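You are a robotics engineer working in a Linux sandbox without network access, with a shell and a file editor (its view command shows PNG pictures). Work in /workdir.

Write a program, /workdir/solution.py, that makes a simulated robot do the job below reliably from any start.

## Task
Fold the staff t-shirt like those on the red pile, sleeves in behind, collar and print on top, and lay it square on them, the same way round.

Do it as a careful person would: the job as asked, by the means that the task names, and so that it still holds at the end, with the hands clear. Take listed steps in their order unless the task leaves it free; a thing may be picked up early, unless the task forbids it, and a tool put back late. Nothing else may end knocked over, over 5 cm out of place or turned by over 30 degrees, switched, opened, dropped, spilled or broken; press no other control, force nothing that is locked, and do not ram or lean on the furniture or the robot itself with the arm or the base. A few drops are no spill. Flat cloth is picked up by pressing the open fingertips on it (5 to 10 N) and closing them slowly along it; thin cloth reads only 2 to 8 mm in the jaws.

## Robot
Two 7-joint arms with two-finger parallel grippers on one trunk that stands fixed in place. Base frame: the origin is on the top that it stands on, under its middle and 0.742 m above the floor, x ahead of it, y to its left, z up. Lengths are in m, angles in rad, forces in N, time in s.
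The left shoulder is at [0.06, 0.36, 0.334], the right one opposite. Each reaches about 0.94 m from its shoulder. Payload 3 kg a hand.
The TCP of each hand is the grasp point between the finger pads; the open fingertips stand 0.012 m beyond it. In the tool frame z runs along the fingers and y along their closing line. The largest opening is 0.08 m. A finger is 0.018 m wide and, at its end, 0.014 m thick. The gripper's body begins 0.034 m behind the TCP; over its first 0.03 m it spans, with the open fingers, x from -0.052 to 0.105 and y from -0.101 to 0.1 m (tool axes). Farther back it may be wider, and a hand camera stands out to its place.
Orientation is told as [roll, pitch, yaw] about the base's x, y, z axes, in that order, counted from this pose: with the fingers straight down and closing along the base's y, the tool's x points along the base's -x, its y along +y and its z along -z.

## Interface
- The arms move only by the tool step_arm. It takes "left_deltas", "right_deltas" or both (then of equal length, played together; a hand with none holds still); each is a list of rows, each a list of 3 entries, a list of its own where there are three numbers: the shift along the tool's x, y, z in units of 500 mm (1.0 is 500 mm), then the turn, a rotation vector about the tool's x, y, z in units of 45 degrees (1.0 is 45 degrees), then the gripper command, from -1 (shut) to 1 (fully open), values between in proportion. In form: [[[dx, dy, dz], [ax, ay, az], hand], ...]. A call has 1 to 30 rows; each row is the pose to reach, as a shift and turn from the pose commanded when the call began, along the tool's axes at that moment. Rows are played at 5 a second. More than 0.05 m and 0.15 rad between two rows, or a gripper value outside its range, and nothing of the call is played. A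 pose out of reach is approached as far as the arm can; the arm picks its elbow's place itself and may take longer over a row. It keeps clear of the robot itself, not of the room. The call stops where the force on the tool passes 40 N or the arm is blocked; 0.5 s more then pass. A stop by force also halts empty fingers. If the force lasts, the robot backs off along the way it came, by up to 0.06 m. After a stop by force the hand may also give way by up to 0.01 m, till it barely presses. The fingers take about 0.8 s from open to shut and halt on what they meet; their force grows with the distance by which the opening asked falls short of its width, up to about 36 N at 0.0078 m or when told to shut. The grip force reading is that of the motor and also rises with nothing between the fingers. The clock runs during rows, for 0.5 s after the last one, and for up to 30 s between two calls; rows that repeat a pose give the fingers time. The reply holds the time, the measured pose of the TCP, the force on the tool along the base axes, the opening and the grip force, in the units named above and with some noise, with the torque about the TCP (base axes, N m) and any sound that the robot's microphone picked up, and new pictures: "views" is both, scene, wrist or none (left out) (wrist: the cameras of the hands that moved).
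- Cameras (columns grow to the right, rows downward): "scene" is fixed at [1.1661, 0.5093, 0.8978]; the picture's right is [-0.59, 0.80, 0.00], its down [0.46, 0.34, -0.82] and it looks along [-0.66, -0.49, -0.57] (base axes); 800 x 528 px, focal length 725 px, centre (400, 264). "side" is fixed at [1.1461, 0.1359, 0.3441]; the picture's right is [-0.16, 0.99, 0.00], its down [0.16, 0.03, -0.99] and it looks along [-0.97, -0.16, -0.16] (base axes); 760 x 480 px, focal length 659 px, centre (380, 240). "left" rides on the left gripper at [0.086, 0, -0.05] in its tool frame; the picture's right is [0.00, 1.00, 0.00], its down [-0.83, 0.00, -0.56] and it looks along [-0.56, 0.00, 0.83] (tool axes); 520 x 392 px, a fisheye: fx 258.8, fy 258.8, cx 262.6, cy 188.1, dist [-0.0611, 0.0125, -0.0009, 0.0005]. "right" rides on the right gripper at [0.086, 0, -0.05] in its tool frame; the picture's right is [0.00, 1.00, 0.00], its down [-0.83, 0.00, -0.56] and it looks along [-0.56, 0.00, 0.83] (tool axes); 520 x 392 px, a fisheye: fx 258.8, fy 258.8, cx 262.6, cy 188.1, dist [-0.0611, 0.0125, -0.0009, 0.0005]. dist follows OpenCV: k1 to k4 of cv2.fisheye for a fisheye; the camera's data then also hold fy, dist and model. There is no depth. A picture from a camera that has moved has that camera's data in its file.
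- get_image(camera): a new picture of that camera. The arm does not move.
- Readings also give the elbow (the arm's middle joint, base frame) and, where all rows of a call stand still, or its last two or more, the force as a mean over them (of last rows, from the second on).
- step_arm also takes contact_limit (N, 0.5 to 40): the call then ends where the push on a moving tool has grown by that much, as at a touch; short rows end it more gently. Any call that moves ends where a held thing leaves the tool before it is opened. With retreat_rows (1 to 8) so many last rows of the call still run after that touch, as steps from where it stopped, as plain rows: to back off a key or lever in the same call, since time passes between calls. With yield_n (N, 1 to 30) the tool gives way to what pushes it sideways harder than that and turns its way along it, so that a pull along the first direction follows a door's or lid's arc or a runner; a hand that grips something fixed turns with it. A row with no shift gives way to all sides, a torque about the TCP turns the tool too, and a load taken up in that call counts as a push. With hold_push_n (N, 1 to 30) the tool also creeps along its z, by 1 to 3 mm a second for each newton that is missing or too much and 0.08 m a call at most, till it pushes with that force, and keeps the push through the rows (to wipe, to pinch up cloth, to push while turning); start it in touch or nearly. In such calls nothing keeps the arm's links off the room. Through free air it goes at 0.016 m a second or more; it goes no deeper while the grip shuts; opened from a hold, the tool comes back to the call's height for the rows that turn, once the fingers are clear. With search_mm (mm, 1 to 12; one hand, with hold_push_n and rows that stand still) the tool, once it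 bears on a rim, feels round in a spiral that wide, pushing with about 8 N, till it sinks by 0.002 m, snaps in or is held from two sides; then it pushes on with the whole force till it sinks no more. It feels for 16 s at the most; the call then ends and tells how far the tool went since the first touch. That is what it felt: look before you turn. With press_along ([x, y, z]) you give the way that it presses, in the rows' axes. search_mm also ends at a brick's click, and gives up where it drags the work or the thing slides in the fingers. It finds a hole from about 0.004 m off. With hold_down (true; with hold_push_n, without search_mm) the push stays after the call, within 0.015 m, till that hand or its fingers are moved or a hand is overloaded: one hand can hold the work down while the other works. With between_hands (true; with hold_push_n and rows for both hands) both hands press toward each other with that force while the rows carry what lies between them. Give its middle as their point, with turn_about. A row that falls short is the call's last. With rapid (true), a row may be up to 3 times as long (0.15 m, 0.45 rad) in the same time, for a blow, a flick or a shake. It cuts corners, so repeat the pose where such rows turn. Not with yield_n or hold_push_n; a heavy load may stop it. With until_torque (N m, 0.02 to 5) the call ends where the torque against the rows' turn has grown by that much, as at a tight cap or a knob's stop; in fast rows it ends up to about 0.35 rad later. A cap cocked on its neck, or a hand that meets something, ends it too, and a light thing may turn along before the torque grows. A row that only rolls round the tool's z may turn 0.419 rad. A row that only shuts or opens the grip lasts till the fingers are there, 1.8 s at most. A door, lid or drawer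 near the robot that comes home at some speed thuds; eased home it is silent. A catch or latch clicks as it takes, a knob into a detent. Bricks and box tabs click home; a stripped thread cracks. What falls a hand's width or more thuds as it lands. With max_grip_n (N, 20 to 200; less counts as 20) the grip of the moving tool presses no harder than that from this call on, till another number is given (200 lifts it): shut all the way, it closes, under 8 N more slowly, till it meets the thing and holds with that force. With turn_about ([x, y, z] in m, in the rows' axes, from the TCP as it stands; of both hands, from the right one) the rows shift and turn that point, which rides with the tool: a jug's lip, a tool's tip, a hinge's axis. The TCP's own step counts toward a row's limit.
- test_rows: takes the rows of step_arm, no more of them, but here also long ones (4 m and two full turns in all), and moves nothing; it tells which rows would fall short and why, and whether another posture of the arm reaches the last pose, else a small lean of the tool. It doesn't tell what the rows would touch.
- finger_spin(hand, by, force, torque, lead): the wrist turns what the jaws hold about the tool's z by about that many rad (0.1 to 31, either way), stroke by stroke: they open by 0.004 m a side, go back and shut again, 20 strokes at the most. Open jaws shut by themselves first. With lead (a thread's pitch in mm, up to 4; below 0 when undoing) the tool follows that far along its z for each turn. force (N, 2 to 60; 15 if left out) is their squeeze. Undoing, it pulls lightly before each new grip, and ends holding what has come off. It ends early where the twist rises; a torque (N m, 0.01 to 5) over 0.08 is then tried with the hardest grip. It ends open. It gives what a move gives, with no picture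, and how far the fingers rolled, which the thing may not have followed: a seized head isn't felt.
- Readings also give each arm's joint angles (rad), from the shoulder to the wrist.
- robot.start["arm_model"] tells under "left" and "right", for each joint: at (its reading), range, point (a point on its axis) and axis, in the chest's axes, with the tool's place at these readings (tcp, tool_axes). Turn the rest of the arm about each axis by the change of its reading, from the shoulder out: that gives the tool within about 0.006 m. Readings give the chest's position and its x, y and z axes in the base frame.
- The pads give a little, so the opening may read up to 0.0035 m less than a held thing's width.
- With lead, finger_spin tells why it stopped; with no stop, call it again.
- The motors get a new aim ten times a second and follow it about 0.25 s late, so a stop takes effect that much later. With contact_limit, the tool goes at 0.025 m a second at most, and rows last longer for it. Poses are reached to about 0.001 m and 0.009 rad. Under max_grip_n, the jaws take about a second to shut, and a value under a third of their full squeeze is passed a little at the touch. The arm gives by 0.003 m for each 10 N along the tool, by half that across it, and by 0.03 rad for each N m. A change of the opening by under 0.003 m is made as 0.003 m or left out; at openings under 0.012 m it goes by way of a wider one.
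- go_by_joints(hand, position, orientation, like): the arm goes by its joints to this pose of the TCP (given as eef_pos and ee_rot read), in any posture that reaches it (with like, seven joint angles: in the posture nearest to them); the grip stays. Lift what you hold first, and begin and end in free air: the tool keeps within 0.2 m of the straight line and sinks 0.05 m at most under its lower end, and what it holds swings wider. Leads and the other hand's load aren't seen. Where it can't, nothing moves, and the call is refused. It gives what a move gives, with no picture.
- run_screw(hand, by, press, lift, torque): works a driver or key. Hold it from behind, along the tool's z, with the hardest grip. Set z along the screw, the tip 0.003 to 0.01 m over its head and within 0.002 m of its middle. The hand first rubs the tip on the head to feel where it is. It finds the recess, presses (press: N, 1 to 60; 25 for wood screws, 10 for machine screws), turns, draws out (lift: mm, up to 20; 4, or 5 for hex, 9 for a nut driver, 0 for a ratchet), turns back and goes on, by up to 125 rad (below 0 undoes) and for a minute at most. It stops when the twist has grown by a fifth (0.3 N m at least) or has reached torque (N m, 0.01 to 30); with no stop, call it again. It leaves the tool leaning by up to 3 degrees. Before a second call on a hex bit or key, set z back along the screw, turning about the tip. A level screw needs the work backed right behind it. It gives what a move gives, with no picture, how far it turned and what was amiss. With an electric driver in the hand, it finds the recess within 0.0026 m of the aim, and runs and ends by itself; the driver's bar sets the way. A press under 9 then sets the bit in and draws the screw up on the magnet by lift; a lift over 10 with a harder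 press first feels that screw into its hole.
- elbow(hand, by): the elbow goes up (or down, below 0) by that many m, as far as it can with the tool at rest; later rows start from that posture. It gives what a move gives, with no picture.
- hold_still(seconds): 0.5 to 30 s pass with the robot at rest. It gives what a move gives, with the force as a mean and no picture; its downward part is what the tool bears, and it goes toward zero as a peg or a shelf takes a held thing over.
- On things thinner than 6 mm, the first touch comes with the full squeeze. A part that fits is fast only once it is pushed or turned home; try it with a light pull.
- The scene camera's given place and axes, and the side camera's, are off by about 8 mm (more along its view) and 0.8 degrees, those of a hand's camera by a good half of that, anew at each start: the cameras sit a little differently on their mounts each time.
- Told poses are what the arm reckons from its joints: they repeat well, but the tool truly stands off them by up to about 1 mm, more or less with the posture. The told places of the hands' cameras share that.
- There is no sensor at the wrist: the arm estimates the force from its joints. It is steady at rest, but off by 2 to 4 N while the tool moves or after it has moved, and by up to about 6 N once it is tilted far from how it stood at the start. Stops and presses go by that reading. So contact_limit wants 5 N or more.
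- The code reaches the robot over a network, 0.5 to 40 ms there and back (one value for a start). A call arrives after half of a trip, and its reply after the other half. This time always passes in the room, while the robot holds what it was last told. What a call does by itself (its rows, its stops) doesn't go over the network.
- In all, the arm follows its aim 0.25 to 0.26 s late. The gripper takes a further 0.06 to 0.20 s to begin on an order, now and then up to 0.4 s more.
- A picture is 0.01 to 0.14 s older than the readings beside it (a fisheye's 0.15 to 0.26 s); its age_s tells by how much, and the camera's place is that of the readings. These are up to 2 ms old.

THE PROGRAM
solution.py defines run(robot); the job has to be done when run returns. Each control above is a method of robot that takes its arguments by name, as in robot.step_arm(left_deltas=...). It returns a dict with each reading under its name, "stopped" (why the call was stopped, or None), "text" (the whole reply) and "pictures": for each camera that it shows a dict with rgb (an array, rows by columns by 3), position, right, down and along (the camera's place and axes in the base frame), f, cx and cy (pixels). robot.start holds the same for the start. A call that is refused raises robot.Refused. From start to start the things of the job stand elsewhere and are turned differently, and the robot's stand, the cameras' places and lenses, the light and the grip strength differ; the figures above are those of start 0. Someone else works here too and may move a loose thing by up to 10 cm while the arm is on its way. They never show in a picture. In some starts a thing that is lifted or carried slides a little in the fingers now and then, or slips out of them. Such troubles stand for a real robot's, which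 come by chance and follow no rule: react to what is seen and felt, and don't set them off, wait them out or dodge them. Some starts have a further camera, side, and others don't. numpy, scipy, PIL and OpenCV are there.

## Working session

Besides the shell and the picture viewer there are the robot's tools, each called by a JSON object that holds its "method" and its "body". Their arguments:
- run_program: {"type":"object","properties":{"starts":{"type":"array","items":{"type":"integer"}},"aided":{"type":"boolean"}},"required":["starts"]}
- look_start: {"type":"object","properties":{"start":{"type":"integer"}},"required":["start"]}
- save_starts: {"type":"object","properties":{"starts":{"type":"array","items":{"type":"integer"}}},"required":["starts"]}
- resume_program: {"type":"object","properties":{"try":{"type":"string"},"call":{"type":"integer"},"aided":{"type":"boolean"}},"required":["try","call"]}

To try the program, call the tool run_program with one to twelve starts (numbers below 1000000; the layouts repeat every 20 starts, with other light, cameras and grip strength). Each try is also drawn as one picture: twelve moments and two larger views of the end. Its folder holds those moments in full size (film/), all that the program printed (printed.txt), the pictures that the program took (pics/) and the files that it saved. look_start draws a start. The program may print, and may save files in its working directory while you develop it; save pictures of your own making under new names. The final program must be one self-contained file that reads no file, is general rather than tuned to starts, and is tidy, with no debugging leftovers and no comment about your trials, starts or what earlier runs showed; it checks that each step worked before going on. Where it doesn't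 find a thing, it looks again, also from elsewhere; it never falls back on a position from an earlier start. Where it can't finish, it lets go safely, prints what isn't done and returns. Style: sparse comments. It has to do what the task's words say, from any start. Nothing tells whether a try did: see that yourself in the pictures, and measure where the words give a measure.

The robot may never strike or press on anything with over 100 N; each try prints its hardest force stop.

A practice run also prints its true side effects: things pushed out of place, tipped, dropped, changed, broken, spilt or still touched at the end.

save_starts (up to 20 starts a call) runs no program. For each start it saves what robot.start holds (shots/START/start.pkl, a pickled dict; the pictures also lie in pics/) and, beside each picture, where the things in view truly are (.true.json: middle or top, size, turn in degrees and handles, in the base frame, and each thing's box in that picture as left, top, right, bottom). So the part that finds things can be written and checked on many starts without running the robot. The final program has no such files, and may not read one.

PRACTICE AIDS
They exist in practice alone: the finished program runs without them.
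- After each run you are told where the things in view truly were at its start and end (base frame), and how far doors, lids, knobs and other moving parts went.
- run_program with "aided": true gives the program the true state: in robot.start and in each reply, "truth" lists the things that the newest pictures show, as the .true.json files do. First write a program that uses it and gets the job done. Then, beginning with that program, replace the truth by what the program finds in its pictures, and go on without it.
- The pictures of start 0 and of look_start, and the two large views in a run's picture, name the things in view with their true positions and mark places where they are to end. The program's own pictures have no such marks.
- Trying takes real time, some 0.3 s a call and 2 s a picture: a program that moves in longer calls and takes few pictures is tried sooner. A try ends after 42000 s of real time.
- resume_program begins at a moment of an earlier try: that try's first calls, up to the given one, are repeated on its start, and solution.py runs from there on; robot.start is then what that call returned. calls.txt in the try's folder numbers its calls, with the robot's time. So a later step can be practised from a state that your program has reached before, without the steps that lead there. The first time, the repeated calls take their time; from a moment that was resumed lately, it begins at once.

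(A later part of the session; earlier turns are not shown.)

```bash
cd /workdir && wc -l dev/*.py && cat dev/build.sh && cat dev/hooks.py
```

```text
    12 dev/crop.py
    14 dev/diag.py
    11 dev/drift.py
    14 dev/e1.py
    21 dev/e2.py
    40 dev/e3.py
    99 dev/e4.py
    22 dev/e5.py
   237 dev/e6.py
    25 dev/e7.py
    24 dev/e8.py
    15 dev/e9.py
    14 dev/end.py
    66 dev/fake.py
    21 dev/fin.py
    11 dev/gap.py
    26 dev/hem.py
     9 dev/hooks.py
    16 dev/jl.py
   507 dev/job.py
    11 dev/jq.py
    16 dev/lay.py
     7 dev/laypics.py
   109 dev/lib0.py
    10 dev/mont.py
   165 dev/motion.py
     8 dev/ortho.py
    24 dev/patch.py
    21 dev/pick.py
    16 dev/pin.py
   139 dev/plan.py
    15 dev/rec.py
    16 dev/resume.py
    19 dev/sho.py
    13 dev/side.py
   234 dev/sight.py
    19 dev/spr.py
    33 dev/spy.py
    16 dev/st.py
    12 dev/stands.py
    16 dev/state.py
    11 dev/t_brink.py
    25 dev/t_bulge.py
    22 dev/t_collar.py
    23 dev/t_cover.py
    26 dev/t_cover2.py
    26 dev/t_e8.py
    19 dev/t_flap.py
    11 dev/t_low.py
    12 dev/t_margin.py
    19 dev/t_plan.py
    14 dev/t_probe.py
    10 dev/t_rot.py
    19 dev/t_shear.py
    16 dev/t_shift.py
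     7 dev/t_site.py
    22 dev/t_stroke.py
    19 dev/t_survey.py
    16 dev/tilt.py
    15 dev/tops.py
    11 dev/tr.py
    35 dev/vis.py
    13 dev/zoom.py
  2514 total
cd /workdir; cat dev/motion.py dev/sight.py dev/plan.py dev/job.py dev/hooks.py dev/spy.py > solution.py

XS=[(.36,.183),(.405,.124),(.311,.008),(.412,.079),(.311,-.072),(.421,-.047),(.391,.128),(.398,-.067),(.376,.064),(.424,.104),(.314,.011),(.383,.114),(.333,.055),(.396,.184),(.352,.025),(.374,.199),(.303,.069),(.3,-.039),(.444,.007),(.495,.132)]  #dev
ATTEMPTS=4
def dev_setup(robot):
    n=robot.shirt and int(np.argmin(length(np.array(XS)-robot.shirt['centre'][:2])))
    VAR.clear()
    f='not as long' if n in (0,9,2,12) else 'sticks out'
    if f: VAR['force']=f
    log(n,VAR)
```

```bash
cd /workdir && cat dev/job.py
```

```text
HANG = np.array([0.38, 0.0, 1.04])
HANG_YAW = {"left": 0.55, "right": 3.54}
BACK_LENGTH = 0.66
HEM = 0.052
DIAGONAL = 0.732
SEAM = 0.23
EMPTY = 0.0006
BOTH_LAYERS = 0.0055
ATTEMPTS = 8
PATS = np.array([(-0.11, 0.115), (0.02, 0.115), (0.14, 0.115), (0.14, 0.05), (0.14, -0.05), (0.14, -0.115), (0.02, -0.115), (-0.11, -0.115)])
LOOKOUTS = np.array([[(0.5, 0.3, 0), (0.4, -0.14, 0)], [(0.35, 0.62, 0), (0.45, -0.5, 0)], [(0.62, 0.2, 0), (0.3, -0.2, 0)]])


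class Job:
    def __init__(self, robot):
        self.arms = Arms(robot)
        self.trim = {h: np.zeros(3) for h in HANDS}
        self.idle = dict.fromkeys(HANDS, 0.0)
        self.table, self.heights = -0.005, []
        self.pile = self.home = self.brink = None
        self.spread_on = self.folded = None
        self.attempt = 0

    def holds(self, hand):
        return self.arms.aim[hand][2] == 0

    def has_cloth(self, hand):
        return self.holds(hand) and EMPTY <= self.arms.width(hand) < 0.025

    def insist(self, complaint, errors, limits):
        """Limits widen a little with each attempt."""
        log('insist',complaint,np.array(errors,float),np.array(limits))  #dev
        if np.any(np.greater(errors, np.multiply(limits, 1 + 0.06 * self.attempt))):
            raise Setback(complaint)
        if VAR.get('force','#') in complaint: VAR.pop('force'); raise Setback('FORCED '+complaint)  #dev

    def go(self, *steps, **options):
        if not self.arms.move(*steps, **options):
            raise Setback(self.arms.reading["stopped"] or "a pose was out of reach")
        if any(self.holds(h) and not self.has_cloth(h) for h in HANDS):
            raise Setback("the shirt is not in the fingers")

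    def set_jaws(self, hands, opening):
        for _ in range(3):
            if self.arms.move({h: (None, None, opening) for h in hands}, views='both' * (opening == 0)):
                return

    def route(self, *stations):
        """Steps through stations {hand: (position, yaw, tilt)}, each hand leaning as its arm needs."""
        now = {h: (p, *yaw_and_tilt(turn)) for h, (p, turn, _) in self.arms.aim.items() if any(h in s for s in stations)}
        paths = {h: [] for h in now}
        for station in stations:
            legs = {}
            for h, old in now.items():
                now[h] = (*station[h], *(None, old[1], np.zeros(3))[len(station[h]):]) if h in station else old
                legs[h] = [(p, easy_yaw(h, p, yaw), tilt) for p, yaw, tilt in (old, now[h])]
            count = np.ceil(max(max(length(b[0] - a[0]) / 0.069, abs(b[1] - a[1]) / 0.45, 1) for a, b in legs.values()))
            for h, leg in legs.items():
                for f in np.arange(1, count + 1) / count:
                    p, yaw, tilt = (a + f * (b - a) for a, b in zip(*leg))
                    paths[h].append((p if f == 1 or self.holds(h) else kept_clear(h, p), yaw, tilt))
        poses = {h: [None if h in paths else self.arms.aim[h]] * max(map(len, paths.values())) for h in HANDS}
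        for h in sorted(paths, reverse=True) * len(paths):
            poses[h] = leaning_path(h, paths[h], poses[OTHER[h]], self.pile)
        return [dict(zip(paths, step)) for step in zip(*(poses[h] for h in paths))]

    def overhead(self, hand, target, height, yaw=None, beyond=0.12):
        ahead = toward(bearing(hand, target) if yaw is None else yaw)
        reach = (target - SHOULDER[hand]) * LEVEL
        place = kept_clear(hand, target + height * UP - unit(reach) * excess(length(reach) - 0.56))
        p, turn = camera_pose(place, target + beyond * height * ahead, np.cross(UP, ahead))
        return (p, *yaw_and_tilt(turn))

    def photograph(self, hands, *steps):
        self.go(*steps, {"rows": 2, **{h: () for h in hands}}, views="both", **FAST)  #dev
        #final self.go(*steps, {"rows": 2, **{h: () for h in hands}}, views="wrist", **FAST)
        return [View(self.arms.reading["pictures"][h], self.trim[h]) for h in hands]

    def look(self, station):
        """Pictures from the hands of a station; any other free hand goes aside."""
        free = [h for h in HANDS if not self.holds(h)]
        rise = {h: (self.arms.place(h) * LEVEL + 0.24 * UP,) for h in free if self.arms.place(h)[2] < 0.2}
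        aside = {h: (np.array([0.36, 0.69 * SIDE[h], 0.36]), -0.3 * SIDE[h]) for h in free}
        steps = self.route(*filter(None, [rise, aside | station]))
        steps[-1] = {h: (*pose, 0.08) for h, pose in steps[-1].items()}
        views = self.photograph(list(station), *steps) if station else self.go(*steps, **FAST)
        self.arms.raise_elbows(free)
        return views

    def look_at(self, target, way=None):
        hand = min(HANDS, key=lambda h: self.holds(h) + abs(length((target - SHOULDER[h]) * LEVEL) - 0.4))
        yaw = None if way is None else np.clip(way, *bearing(hand, target) + np.array([-0.6, 0.6]))
        return self.look({hand: self.overhead(hand, target, 0.48, yaw, 0.22)})

    def search(self, name, find):
        views = []
        for left, right in LOOKOUTS:
            views += self.look({"left": self.overhead("left", left, 0.58), "right": self.overhead("right", right, 0.62)})
            found = find(views)
            if found is not None:
                return found, views
        raise Setback(f"{name} is not in view")

    def pinch(self, grips, opening, slack=0.15, inward=0.0, thickness=EMPTY):
        """Pinch up cloth at {hand: (point, yaw)}; a hand leans only about its closing line."""
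        twist, tilt = (m.ravel() for m in np.meshgrid(np.linspace(-slack, slack, 13), np.linspace(-0.64, 0.64, 33)))
        options = {}
        for h, (p, yaw) in grips.items():
            p = p * LEVEL + (self.table + PILE_HEIGHT * (pile_gap(self.pile, p) < 0.02) + 0.016) * UP
            turns = spin((yaw + twist)[:, None] * UP) @ DOWNWARD @ spin(tilt[:, None] * [0, 1, 0])
            cost = 0.1 * tilt ** 2 + 0.02 * (twist / slack) ** 2 + 0.2 * excess(abs(wound(h, p, yaw + twist)) - 2.4)
            options[h] = (p, turns, cost + 0.5 * strain(h, p + 0.06 * UP, turns, self.pile))
        chosen = best_pair(options, self.pile, self.arms.aim)
        log('pinch',{h:(np.round(options[h][0]-.016*UP,3).tolist(),*np.round([grips[h][1],twist[i],tilt[i],strain(h,options[h][0],options[h][1][i],self.pile)],2).tolist()) for h,i in chosen.items()})  #dev
        for h, i in chosen.items():
            spot, turn = options[h][0] + inward * abs(twist[i]), options[h][1][i]
            self.go(*self.route({h: (kept_clear(h, spot + 0.134 * UP), *yaw_and_tilt(turn))}), **FAST)
            self.arms.raise_elbows([h], 0.06)
            self.go({h: (spot + 0.064 * UP, turn, opening)}, {h: (spot + 0.026 * UP,), "step": 0.013}, **FAST)
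            self.touch(h)
        if thickness == EMPTY:
            self.set_jaws(grips, 0.0)
        for h in grips:
            for again in range(2):
                if self.holds(h) and self.arms.width(h) >= thickness:
                    break
                if self.holds(h):
                    log('MISSED',h)  #dev
                    self.set_jaws([h], opening + 0.01 * again)
                self.press_and_shut(h)
        self.go()

    def touch(self, hand):
        self.idle[hand] = -self.arms.aim[hand][1][:, 2] @ self.arms.reading[hand + "_force"]
        self.arms.move({hand: (self.arms.place(hand) * LEVEL + (self.table - 0.005) * UP,)}, step=0.004, contact_limit=5)
        if length(self.arms.reading[hand + "_force"]) > 18:
            self.arms.move({hand: (self.arms.place(hand) + 0.0015 * UP,)})

    def press_and_shut(self, hand):
        push = float(np.clip(8 + self.idle[hand], 6.5, 10))
        if not self.arms.move({"rows": 5, hand: ()}, {hand: (None, None, 0.0)}, hold_push_n=push, views='both'):
            self.set_jaws([hand], 0.0)

    def locate_pile(self):
        """Seen from two opposite ways, the print also shows how far each camera sits off its told place."""
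        rough, survey = self.search("the pile", lambda views: find_pile(views, self.table))
        target = rough(0.03, 0, PILE_HEIGHT)
        views = [self.look({"right": self.overhead("right", target, 0.44, bearing("right", target) + turn)})[0]
                 for turn in (-0.6, np.pi - 0.6)]
        views += self.look({"left": self.overhead("left", rough(0.07), 0.48)})
        marks = [find_print(*plan_view([v], self.table + PILE_HEIGHT), rough(PILE_PRINT)) for v in views]
        if any(mark is None for mark in marks) or np.ptp(marks, axis=0).max() > 0.06:
            raise Setback("the views of the pile do not agree")
        for h, i in (("right", 0), ("left", 2)):
            self.trim[h] += ((marks[0] + marks[1]) / 2 - marks[i]) @ views[i].axes
        views = [View(v.camera, self.trim[h]) for v, h in zip(views + survey, ("right", "right", "left", *HANDS))]
        piles = [find_pile([v], self.table) or rough for v in views[:2]]
        log('trim',self.trim,*[(p.origin.round(4),round(np.degrees(p.angle),1),0) for p in piles])  #dev
        self.pile = Frame((piles[0].origin + piles[1].origin) / 2, heading(piles[0].a + piles[1].a))
        self.brink = find_brink(views, self.pile)

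    def pinch_tip(self):
        """The left hand takes the heap by a tip that sticks out; returns the heap's middle."""
        heap, _ = self.search("the shirt", lambda views: loose_cloth(views, self.pile))
        found = sorted(tips(heap), key=lambda t: self.brink.local(t[0])[0] > 0.01)
        tip, out = found[self.attempt // 2 % len(found)]
        heap = loose_cloth(self.look({"left": self.overhead("left", tip - 0.03 * out, 0.42)}), self.pile)
        if heap is None:
            raise Setback("the shirt is no longer where it was seen")
        tip, out = min(tips(heap), key=lambda t: length(t[0] - tip))
        self.pinch({"left": (GRID[heap][length(GRID[heap] - tip) < 0.04].mean(0), heading(-out))}, 0.06, slack=1.1)
        self.heights.append(self.arms.place("left")[2] - 0.016)
        self.table = self.pile.origin[2] = min(self.heights)
        return GRID[heap].mean(0)

    def pinch_chest(self):
        """Hung by the right of its chest, a folded shirt has the left sleeve's corner lowest."""
        shirt, self.folded = self.folded, None
        spots = shirt(0.22, np.linspace(-0.09, -0.04, 11))
        gap = pile_gap(self.pile, spots)
        spot = spots[excess(0.07 - np.maximum(gap, -2.5 * gap)).argmin()]
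        self.look({})
        yaw = min((shirt.angle + np.pi / 2, shirt.angle - np.pi / 2), key=lambda yaw: abs(wound("right", spot, yaw) - 0.6))
        self.pinch({"right": (spot, yaw)}, 0.064, thickness=BOTH_LAYERS)
        return spot

    def hang(self, hand, middle):
        self.look({})
        p, tilt = self.arms.place(hand), 1.45 * toward(bearing(hand, HANG) - np.pi / 2)
        self.go(*self.route({hand: ((p + middle) / 2 * LEVEL + max(p[2], 0.25) * UP,)},
                            {hand: (middle * LEVEL + max(p[2], 0.65) * UP, HANG_YAW[hand])},
                            {hand: (HANG, HANG_YAW[hand], tilt)}), **FAST)

    def take_lowest(self, hand):
        eye, ways = HANG * LEVEL + 0.265 * UP, toward(-SIDE[hand] * np.radians([92, 148, 120]))
        poses = [camera_pose(eye - 0.31 * way, eye + 0.065 * UP, np.cross(UP, way)) for way in ways]
        for lower in (0, 0.2, 0.4):
            if lower:
                self.go({OTHER[hand]: (HANG - lower * UP,)})
            corner = lowest_corner([self.photograph([hand], {hand: pose})[0] for pose in poses], eye + 0.035 * UP)
            log('corner',corner)  #dev
            if corner is not None:
                break
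        else:
            raise Setback("no hanging corner is in view")
        spot = corner + 0.024 * UP
        for way in ways[::-1]:
            turn = spin(1.6 * np.cross(way, UP)) @ down(heading(way))
            self.go({hand: (spot - 0.11 * way, turn)}, {hand: (spot + 0.008 * way,), "step": 0.025}, **FAST)
            self.set_jaws([hand], 0.0)
            if self.has_cloth(hand):
                return length(self.arms.place(OTHER[hand]) - spot)
            self.go({hand: (None, None, 0.08)}, {hand: (spot - 0.11 * way,)})
        raise Setback("the hanging corner was missed")

    def hand_over(self, hand, span):
        """The upper hand goes down past the lower one and lets go."""
        def ends(slope):
            arm = (span / 2 - 0.025) * np.array([0, np.cos(slope), SIDE[hand] * np.sin(slope)])
            return {h: (HANG - 0.4 * UP + SIDE[h] * arm, -SIDE[h] * np.pi / 2) for h in HANDS}

        self.go(*self.route(ends(0), ends(-0.7)), views='scene', **FAST)
        self.set_jaws([hand], 0.08)

    def push_pile(self, hand, goal, tilt):
        """The fingertips push the pile's far end towards the other hand."""
        way = -SIDE[hand] * self.pile.l
        turn = spin(-tilt * self.pile.a) @ down(heading(self.pile.l))
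        start, end = (pile(0.11, 0.151 * SIDE[hand], 0.023) for pile in (self.pile, goal))
        self.go(*self.route({hand: (start - 0.04 * way + 0.16 * UP, *yaw_and_tilt(turn))}), **FAST)
        sag = self.arms.place(hand) - self.arms.measured(hand)[0]
        beside = start - 0.04 * way + sag
        self.arms.move({hand: (beside + 0.08 * UP, turn, 0.025), "step": 0.03}, {hand: (beside,)},
                       {hand: (start + sag,)}, {hand: (end + sag,)}, step=0.009, views='both')
        self.go({hand: (self.arms.place(hand) - 0.035 * way + 0.015 * UP,)})
        views = self.look({"right": self.overhead("right", goal(0.03, 0, PILE_HEIGHT), 0.44)})
        self.pile = find_pile(views, self.table, goal(PILE_PRINT)) or goal
        log('slid',*[np.array([*f.local(self.pile.origin),np.degrees(wrap(self.pile.angle-f.angle))]).round(3) for f in (goal,self.home)])  #dev
        self.look({})

    def fetch_pile(self):
        """A pile whose far corner is out of the left hand's reach is turned nearer until the job is done."""
        beyond = length((self.pile(0.147, -0.14) - SHOULDER["left"]) * LEVEL) - 0.918
        if beyond > 0.025:
            self.home = self.home or self.pile
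            turned = Frame(self.pile(-0.16), self.pile.angle + beyond / 0.31)
            self.push_pile("right", Frame(turned(0.16), turned.angle), 0.12)

    def put_pile_back(self):
        for _ in range(2):
            if self.home and self.home.local(self.pile(0.11))[1] > 0.02:
                self.look({})
                self.push_pile("left", self.home, 0.6)

    def take_diagonal(self):
        """The lowest point of a hanging shirt is a corner; hung by a sleeve, it is the opposite hem corner."""
        middle = HANG if any(map(self.holds, HANDS)) else self.pinch_chest() if self.folded else self.pinch_tip()
        for _ in range(3):
            hand = next(filter(self.holds, HANDS))
            self.hang(hand, middle)
            if hand == "left":
                self.fetch_pile()
            span, middle = self.take_lowest(OTHER[hand]), HANG
            log('span',span)  #dev
            if span > 0.66:
                # Drawn forward first, the diagonal lets the loose sleeve swing clear under it.
                self.go(*self.route({OTHER[hand]: (HANG + (0.3, 0, -0.62), *yaw_and_tilt(self.arms.aim[OTHER[hand]][1]))}), views='scene')
                return max(span + 0.022, DIAGONAL)
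            self.hand_over(hand, span)
        raise Setback("the shirt does not hang free")

    def spread(self, diagonal):
        """Taut between a sleeve and the opposite hem corner, the shirt is swept onto the table, shoulders first."""
        run = spreading_site(self.pile, self.brink)
        sleeve = run(0.17, 0.25, 0.04 + 0.03 * (pile_gap(self.pile, run(0.17, 0.25)) < 0.04))
        rays = sleeve + np.linspace(0.47, diagonal - 0.02, 9)[:, None, None] * toward(run.angle - np.arange(1.25, 1.6, 0.03))
        along, across = run.local(rays[:-1])
        cost = awkward("right", rays[:-1]) + 2 * excess(self.brink.local(rays[-1])[0] + 0.13) + 0.05 * across - 0.3 * along
        i, j = np.unravel_index(cost.argmin(), cost.shape)
        ray, rest = rays[:, j], rays[i, j]
        log('spread',run.origin,np.degrees(run.angle),length(self.arms.place("left") - self.arms.place("right")),np.array(run.local(ray[-1])),np.array(run.local(rest)))  #dev

        def hold(*places):
            return {h: (p, run.angle + turn) for h, p, turn in zip(HANDS, places, (-np.pi / 2, np.pi / 2))}

        def taut(p, slope=0.5):
            return hold(p, p + diagonal * (np.sin(slope) * UP - np.cos(slope) * run.l))

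        self.go(*self.route(hold(run(0.05, 0.27, 0.58), run(0.05, -0.39, 0.64)), taut(run(-0.09, 0.2, 0.31))), **FAST)
        self.arms.raise_elbows(HANDS)
        steps = self.route(taut(run(-0.11, 0.2, 0.258)), taut(run(-0.015, 0.217, 0.218)), taut(sleeve))
        self.go(steps[0] | {"rows": 3}, *steps[1:], views='scene', **FAST)
        self.go(*self.route({"right": (ray[-3] + 0.27 * UP,)}, {"right": (ray[-1] + 0.1 * UP,)},
                            {"right": (rest + 0.05 * UP,)}), step=0.045)
        self.set_jaws(["right"], 0.08)
        return Frame(run(0.013, 0.005), run.angle - 0.33)

    def look_at_collar(self, site):
        cloth = loose_cloth(self.look_at(site(0.03, -0.01), site.angle), self.pile)
        found = None if cloth is None else find_collar(cloth, site)
        if found: log('neck',found[0].origin,np.degrees(found[0].angle),np.array(site.local(found[0].origin)),*[e[58] for e in found[1]])  #dev
        return found or (None, None)

    def release_sleeve(self, site):
        """The sleeve is kept for another sweep unless both shoulders lie open."""
        neck, edges = self.look_at_collar(site)
        p = self.arms.place("left")
        if not neck or neck.local(p)[1] < 0.235:
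            if neck or self.attempt % 2:
                self.go({"left": (kept_clear("left", p - 0.12 * self.brink.a + 0.03 * UP),)}, {"left": (None, None, 0.08)})
            raise Setback("the shirt did not spread out")
        slope = wrap(heading(edges[1][45] - edges[1][8]) - neck.angle + np.pi / 2)
        log('slope',slope)  #dev
        if slope > 0.72 or slope < 0.27 and not self.attempt:
            raise Setback("a shoulder is tucked under")
        seam = Frame(edges[0][0], heading(edges[0][50] - edges[0][5]))
        along, across = seam.local(p)
        log('sleeve',along,across,neck.local(p)[1])  #dev
        self.go({"left": (seam(max(along, 0.24), min(across, -0.022), p[2]),)}, step=0.015)
        # The loosened fingers stroke the sleeve's pleat off the shoulder.
        p = self.arms.place("left") - 0.016 * UP
        self.arms.move({"left": (p, None, 0.016)}, {"left": (p + 0.08 * toward(site.angle + 0.33),)}, step=0.012)
        self.set_jaws(["left"], 0.08)

    def take_shoulders(self, site, next_site):
        neck, edges = self.look_at_collar(site)
        if not neck:
            raise Setback("the collar does not lie open")
        grips, flips, i = {}, {}, round(0.145 / CELL)
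        for h, edge in zip(HANDS, edges):
            inward = heading(edge[i + 6] - edge[i - 12]) - SIDE[h] * np.pi / 2
            p = edge[i] + 0.018 * toward(inward)
            poses = (p, inward), (next_site(SHOULDER_DROP, SIDE[h] * SHOULDER_GRIP), next_site.angle)
            flips[h] = min((0, np.pi * (h == "left")), key=lambda flip: np.ptp([0, *(wound(h, q, yaw + flip) for q, yaw in poses)]))
            grips[h] = (p, inward + flips[h])
        self.pinch(grips, 0.05, slack=0.7, inward=0.022 * neck.a)
        log("flips",flips)  #dev
        self.spread_on = None
        return flips

    def halve(self, site, flips):
        """Hanging by its shoulders, the shirt is laid down hem first and then back over itself."""
        log('halve',site.origin,np.degrees(site.angle))  #dev

        def hold(along, up, tilt=0.35):
            return {h: (site(along, SIDE[h] * SHOULDER_GRIP, up), site.angle + flips[h], tilt * site.l) for h in HANDS}

        planned, site = site, Frame(site(HEM, 0.022), site.angle)
        hanging = hold(0.08, 0.69, 0)
        rise = {h: (kept_clear(h, 0.8 * self.arms.place(h) + 0.2 * hanging[h][0] + 0.1 * UP),) for h in HANDS}
        self.go(*self.route(rise, hanging), **FAST)
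        self.go(*self.route(hold(-0.03, 0.671)), {"rows": 5}, views='scene')
        self.arms.raise_elbows(HANDS)
        self.go(*self.route(hold(-0.03, 0.626), hold(0.12, 0.561), hold(0.24, 0.441)), step=0.03)
        corner = find_hem(common(self.photograph(HANDS), "cloth", GRID + (self.table + 0.004) * UP, unseen=1), planned)
        offset = corner - (HEM, SEAM)
        shift = np.clip(np.nan_to_num(offset), -0.04, 0.04)
        site = Frame(planned(*shift), site.angle)
        log('hem',corner,site.origin)  #dev
        end = hold(SHOULDER_DROP, 0.025, 0.4)
        for p, _, _ in end.values():
            p[2] += np.interp(pile_gap(self.pile, p), [0.04, 0.12, 0.14], [PILE_HEIGHT + 0.008, 0.012, 0])
        above = {h: (p + 0.015 * site.a + 0.05 * UP, *turn) for h, (p, *turn) in end.items()}
        self.go(*self.route(hold(0.395, 0.311, 0), hold(0.195, 0.21, 0.4), above, end), step=0.03, views='scene')
        self.arms.move({h: (self.arms.place(h) - 0.005 * SIDE[h] * site.l,) for h in HANDS})
        self.set_jaws(HANDS, 0.04)
        self.folded = site
        self.insist("the hem does not lie straight", abs(np.nan_to_num(offset - shift, nan=0.025)), 0.022)

    def take_crease(self):
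        """Both hands pinch the two layers where the left side is to fold under; returns how far the middle is from the neck."""
        site = self.folded
        views = self.look_at(site(0.18, 0.07))
        cloth, ink = plan_view(views, self.table + 0.012)
        middle, mask = find_print(cloth, ink, site(PRINT)), loose_cloth(views, self.pile)
        if middle is None or mask is None:
            # Face down, the right of its chest lies on the left.
            self.folded = None if mask is None else Frame(site(0, 0.17), site.angle)
            raise Setback("the print is not on top")
        rim, horns = rim_and_horns(mask)
        expected = Frame(middle, site.angle)(HORN[0] - PRINT, HORN[1])
        horn = min(rim[horns], key=lambda p: length(p - expected), default=middle)
        log('horn',np.array(site.local(horn)),np.array(site.local(middle)))  #dev
        self.insist("the chest does not lie flat", np.abs(Frame(expected, site.angle).local(horn)), (0.032, 0.04))
        angle = heading(middle - horn) + np.arcsin(HORN[1] / length(middle - horn))
        shirt = self.folded = Frame(Frame(horn, angle)(*-HORN, self.table), angle)
        fold = 0.15 + np.median(np.nan_to_num(run_out(cloth, shirt(0.15, CREASE + np.linspace(-0.02, 0.02, 5)), shirt.a, 0.28)))
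        log('crease',shirt.origin,np.degrees(wrap(shirt.angle-site.angle)),np.array(site.local(shirt.origin)),fold,0.15+run_out(cloth, shirt(0.15, [-.14,0,.14]), shirt.a, 0.28),shirt.local(middle)[0])  #dev
        self.insist("the halved shirt is not as long as the pile", abs(fold - PILE_SIZE[0]), 0.024)
        near = np.clip(shirt.local(site(HEM + 0.026, CREASE))[0], 0.06, 0.088)
        grips = {"right": (shirt(near, CREASE), shirt.angle), "left": (shirt(fold - 0.03, CREASE), shirt.angle + np.pi)}
        self.pinch(grips, 0.064, thickness=BOTH_LAYERS)
        return fold / 2 - 0.006

    def follow_pile(self):
        """The pile may have been moved since it was measured."""
        views = self.photograph(["right"])
        seen = find_pile(views, self.table, self.pile(PILE_PRINT), 0.45)
        log('follow',seen and (np.round(self.pile.local(seen.origin),4),np.degrees(wrap(seen.angle-self.pile.angle))))  #dev
        if seen and length(seen.origin - self.pile.origin) + 0.2 * abs(wrap(seen.angle - self.pile.angle)) > 0.03:
            self.pile = seen

    def lay_on_pile(self, middle):
        """Hanging by one crease, the shirt tucks its far side under as it is laid out and back."""
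        shirt, self.folded = Frame(self.folded(middle), self.folded.angle), None
        along = {h: shirt.local(self.arms.place(h))[0] + SIDE[h] * 0.002 for h in HANDS}
        lean = {h: yaw_and_tilt(self.arms.aim[h][1])[1] @ shirt.l + 0.15 * (h == "right") for h in HANDS}

        def hold(across, up, tilt=0.0, share=1.0, lead=0.0):
            turn = wrap(self.pile.angle - shirt.angle + 1) - 1
            f = Frame(shirt.origin + share * (self.pile.origin - shirt.origin), shirt.angle + share * turn)
            near = f(along["right"], across, PILE_HEIGHT + up)
            far = near + (along["left"] - along["right"]) * toward(f.angle + np.arange(-lead, 0.6, 0.005))
            far = far[excess(length(far - SHOULDER["left"]) - 0.93).argmin()]
            return {h: (p, f.angle + np.pi * (h == "left"), lean[h] * f.l - tilt * f.a) for h, p in zip(HANDS, (far, near))}

        self.go(*self.route(hold(0.0, 0.3, share=0)), views='scene')
        self.go(*self.route(*[hold(0.03 + 0.21 * s, 0.54, share=s) for s in (0.15, 0.6, 1)]), views='both')
        self.follow_pile()
        self.go(*self.route(hold(0.16, 0.54)), step=0.025)
        self.arms.raise_elbows(HANDS)
        self.go(*self.route(hold(0.105, 0.51, lead=0.05)), {"rows": 3}, step=0.02)
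        self.go(*self.route(hold(-0.042, 0.373, lead=0.07), hold(-0.134, 0.279, lead=0.1)), step=0.025, views='both')
        self.go(*self.route(hold(0.014, 0.126, 0.3), hold(0.115, 0.036, 0.5)), step=0.025, views='both')
        self.set_jaws(HANDS, 0.035)
        self.folded = Frame(self.pile(-middle), self.pile.angle)
        self.arms.move({h: (self.arms.place(h) - 0.07 * self.arms.aim[h][1][:, 2],) for h in HANDS}, step=0.02)

    def pat_edges(self):
        self.look({})
        for p in self.pile(*PATS.T, PILE_HEIGHT):
            if awkward("right", p) < 0.04:
                yaw = self.pile.angle + np.pi / 2 * (wound("right", p, self.pile.angle) < 0.5)
                self.go(*self.route({"right": (p + 0.09 * UP, yaw)}, {"right": (p + 0.055 * UP, yaw)}), **FAST)
                self.arms.move({"right": (p + 0.005 * UP, None, 0.05)}, step=0.004, contact_limit=5)
                self.go({"right": (p + 0.09 * UP,)})

    def check_pile(self):
        views = self.look({"right": self.overhead("right", self.pile.origin, 0.5)})
        self.arms.robot.get_image(camera='side') if 'side' in self.arms.robot.start['pictures'] else 0  #dev
        cloth, ink = plan_view(views, self.table + PILE_HEIGHT + 0.013)
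        middle = find_print(cloth, ink, self.folded(PRINT))
        if middle is None:
            raise Setback("the print is not on top of the pile")
        offset = np.subtract(self.folded.local(middle), (PRINT, 0))
        self.folded = Frame(self.folded(*offset), self.folded.angle)
        self.insist("the shirt is not in the middle of the pile", abs(offset), 0.028)
        reach = [np.nan_to_num(side, nan=1).max() for side in sides(cloth, self.pile, 0.26)[2:]]
        self.insist("the shirt sticks out over the pile", reach - PILE_SIZE[[1, 1, 0, 0]] / 2, (0.029, 0.027, 0.027, 0.032))

    def fold_shirt(self):
        if not self.pile:
            self.locate_pile()
        site, self.spread_on = self.spread_on, None
        if not site:
            site = self.spread(self.take_diagonal())
            self.release_sleeve(site)
            self.spread_on = site
        next_site = halving_site(self.pile, self.brink)
        self.halve(next_site, self.take_shoulders(site, next_site))
        self.lay_on_pile(self.take_crease())
        with suppress(Setback):
            self.pat_edges()
        self.check_pile()

    def regroup(self):
        """After a setback at most one hand keeps the shirt, and none if it still lies as last seen."""
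        keeper = None if self.spread_on or self.folded else next(filter(self.has_cloth, HANDS), None)
        self.set_jaws([h for h in HANDS if h != keeper], 0.08)

    def let_go(self):
        for hand in filter(self.holds, HANDS):
            spot = halving_site(self.pile, self.brink)(0.15, 0.1)
            with suppress(Setback):
                self.look({})
                self.go(*self.route({hand: (spot + 0.85 * UP, HANG_YAW[hand])}, {hand: (spot + 0.5 * UP, 0.0)}))
                self.arms.raise_elbows([hand])
                self.go(*self.route({hand: (spot + 0.14 * UP,)}))
            self.set_jaws([hand], 0.08)
        self.look({})

    def persevere(self):
        for self.attempt in range(ATTEMPTS):
            try:
                self.fold_shirt()
                return True
            except (Setback, self.arms.robot.Refused) as setback:
                print(f"Attempt {self.attempt + 1}: {setback}.")
                log('SETBACK',self.attempt,setback)  #dev
                with suppress(self.arms.robot.Refused):
                    self.regroup()
        return False


def run(robot):
    dev_setup(robot)  #dev
    job = Job(robot)
    if not job.persevere():
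        print("Not done: the shirt does not lie neatly folded on the pile.")
        with suppress(Setback, robot.Refused):
            job.let_go()
    with suppress(Setback, robot.Refused):
        job.put_pile_back()
    if job.home and length(job.pile.origin - job.home.origin) > 0.045:
        print("Not done: the pile is not back in its place.")
```

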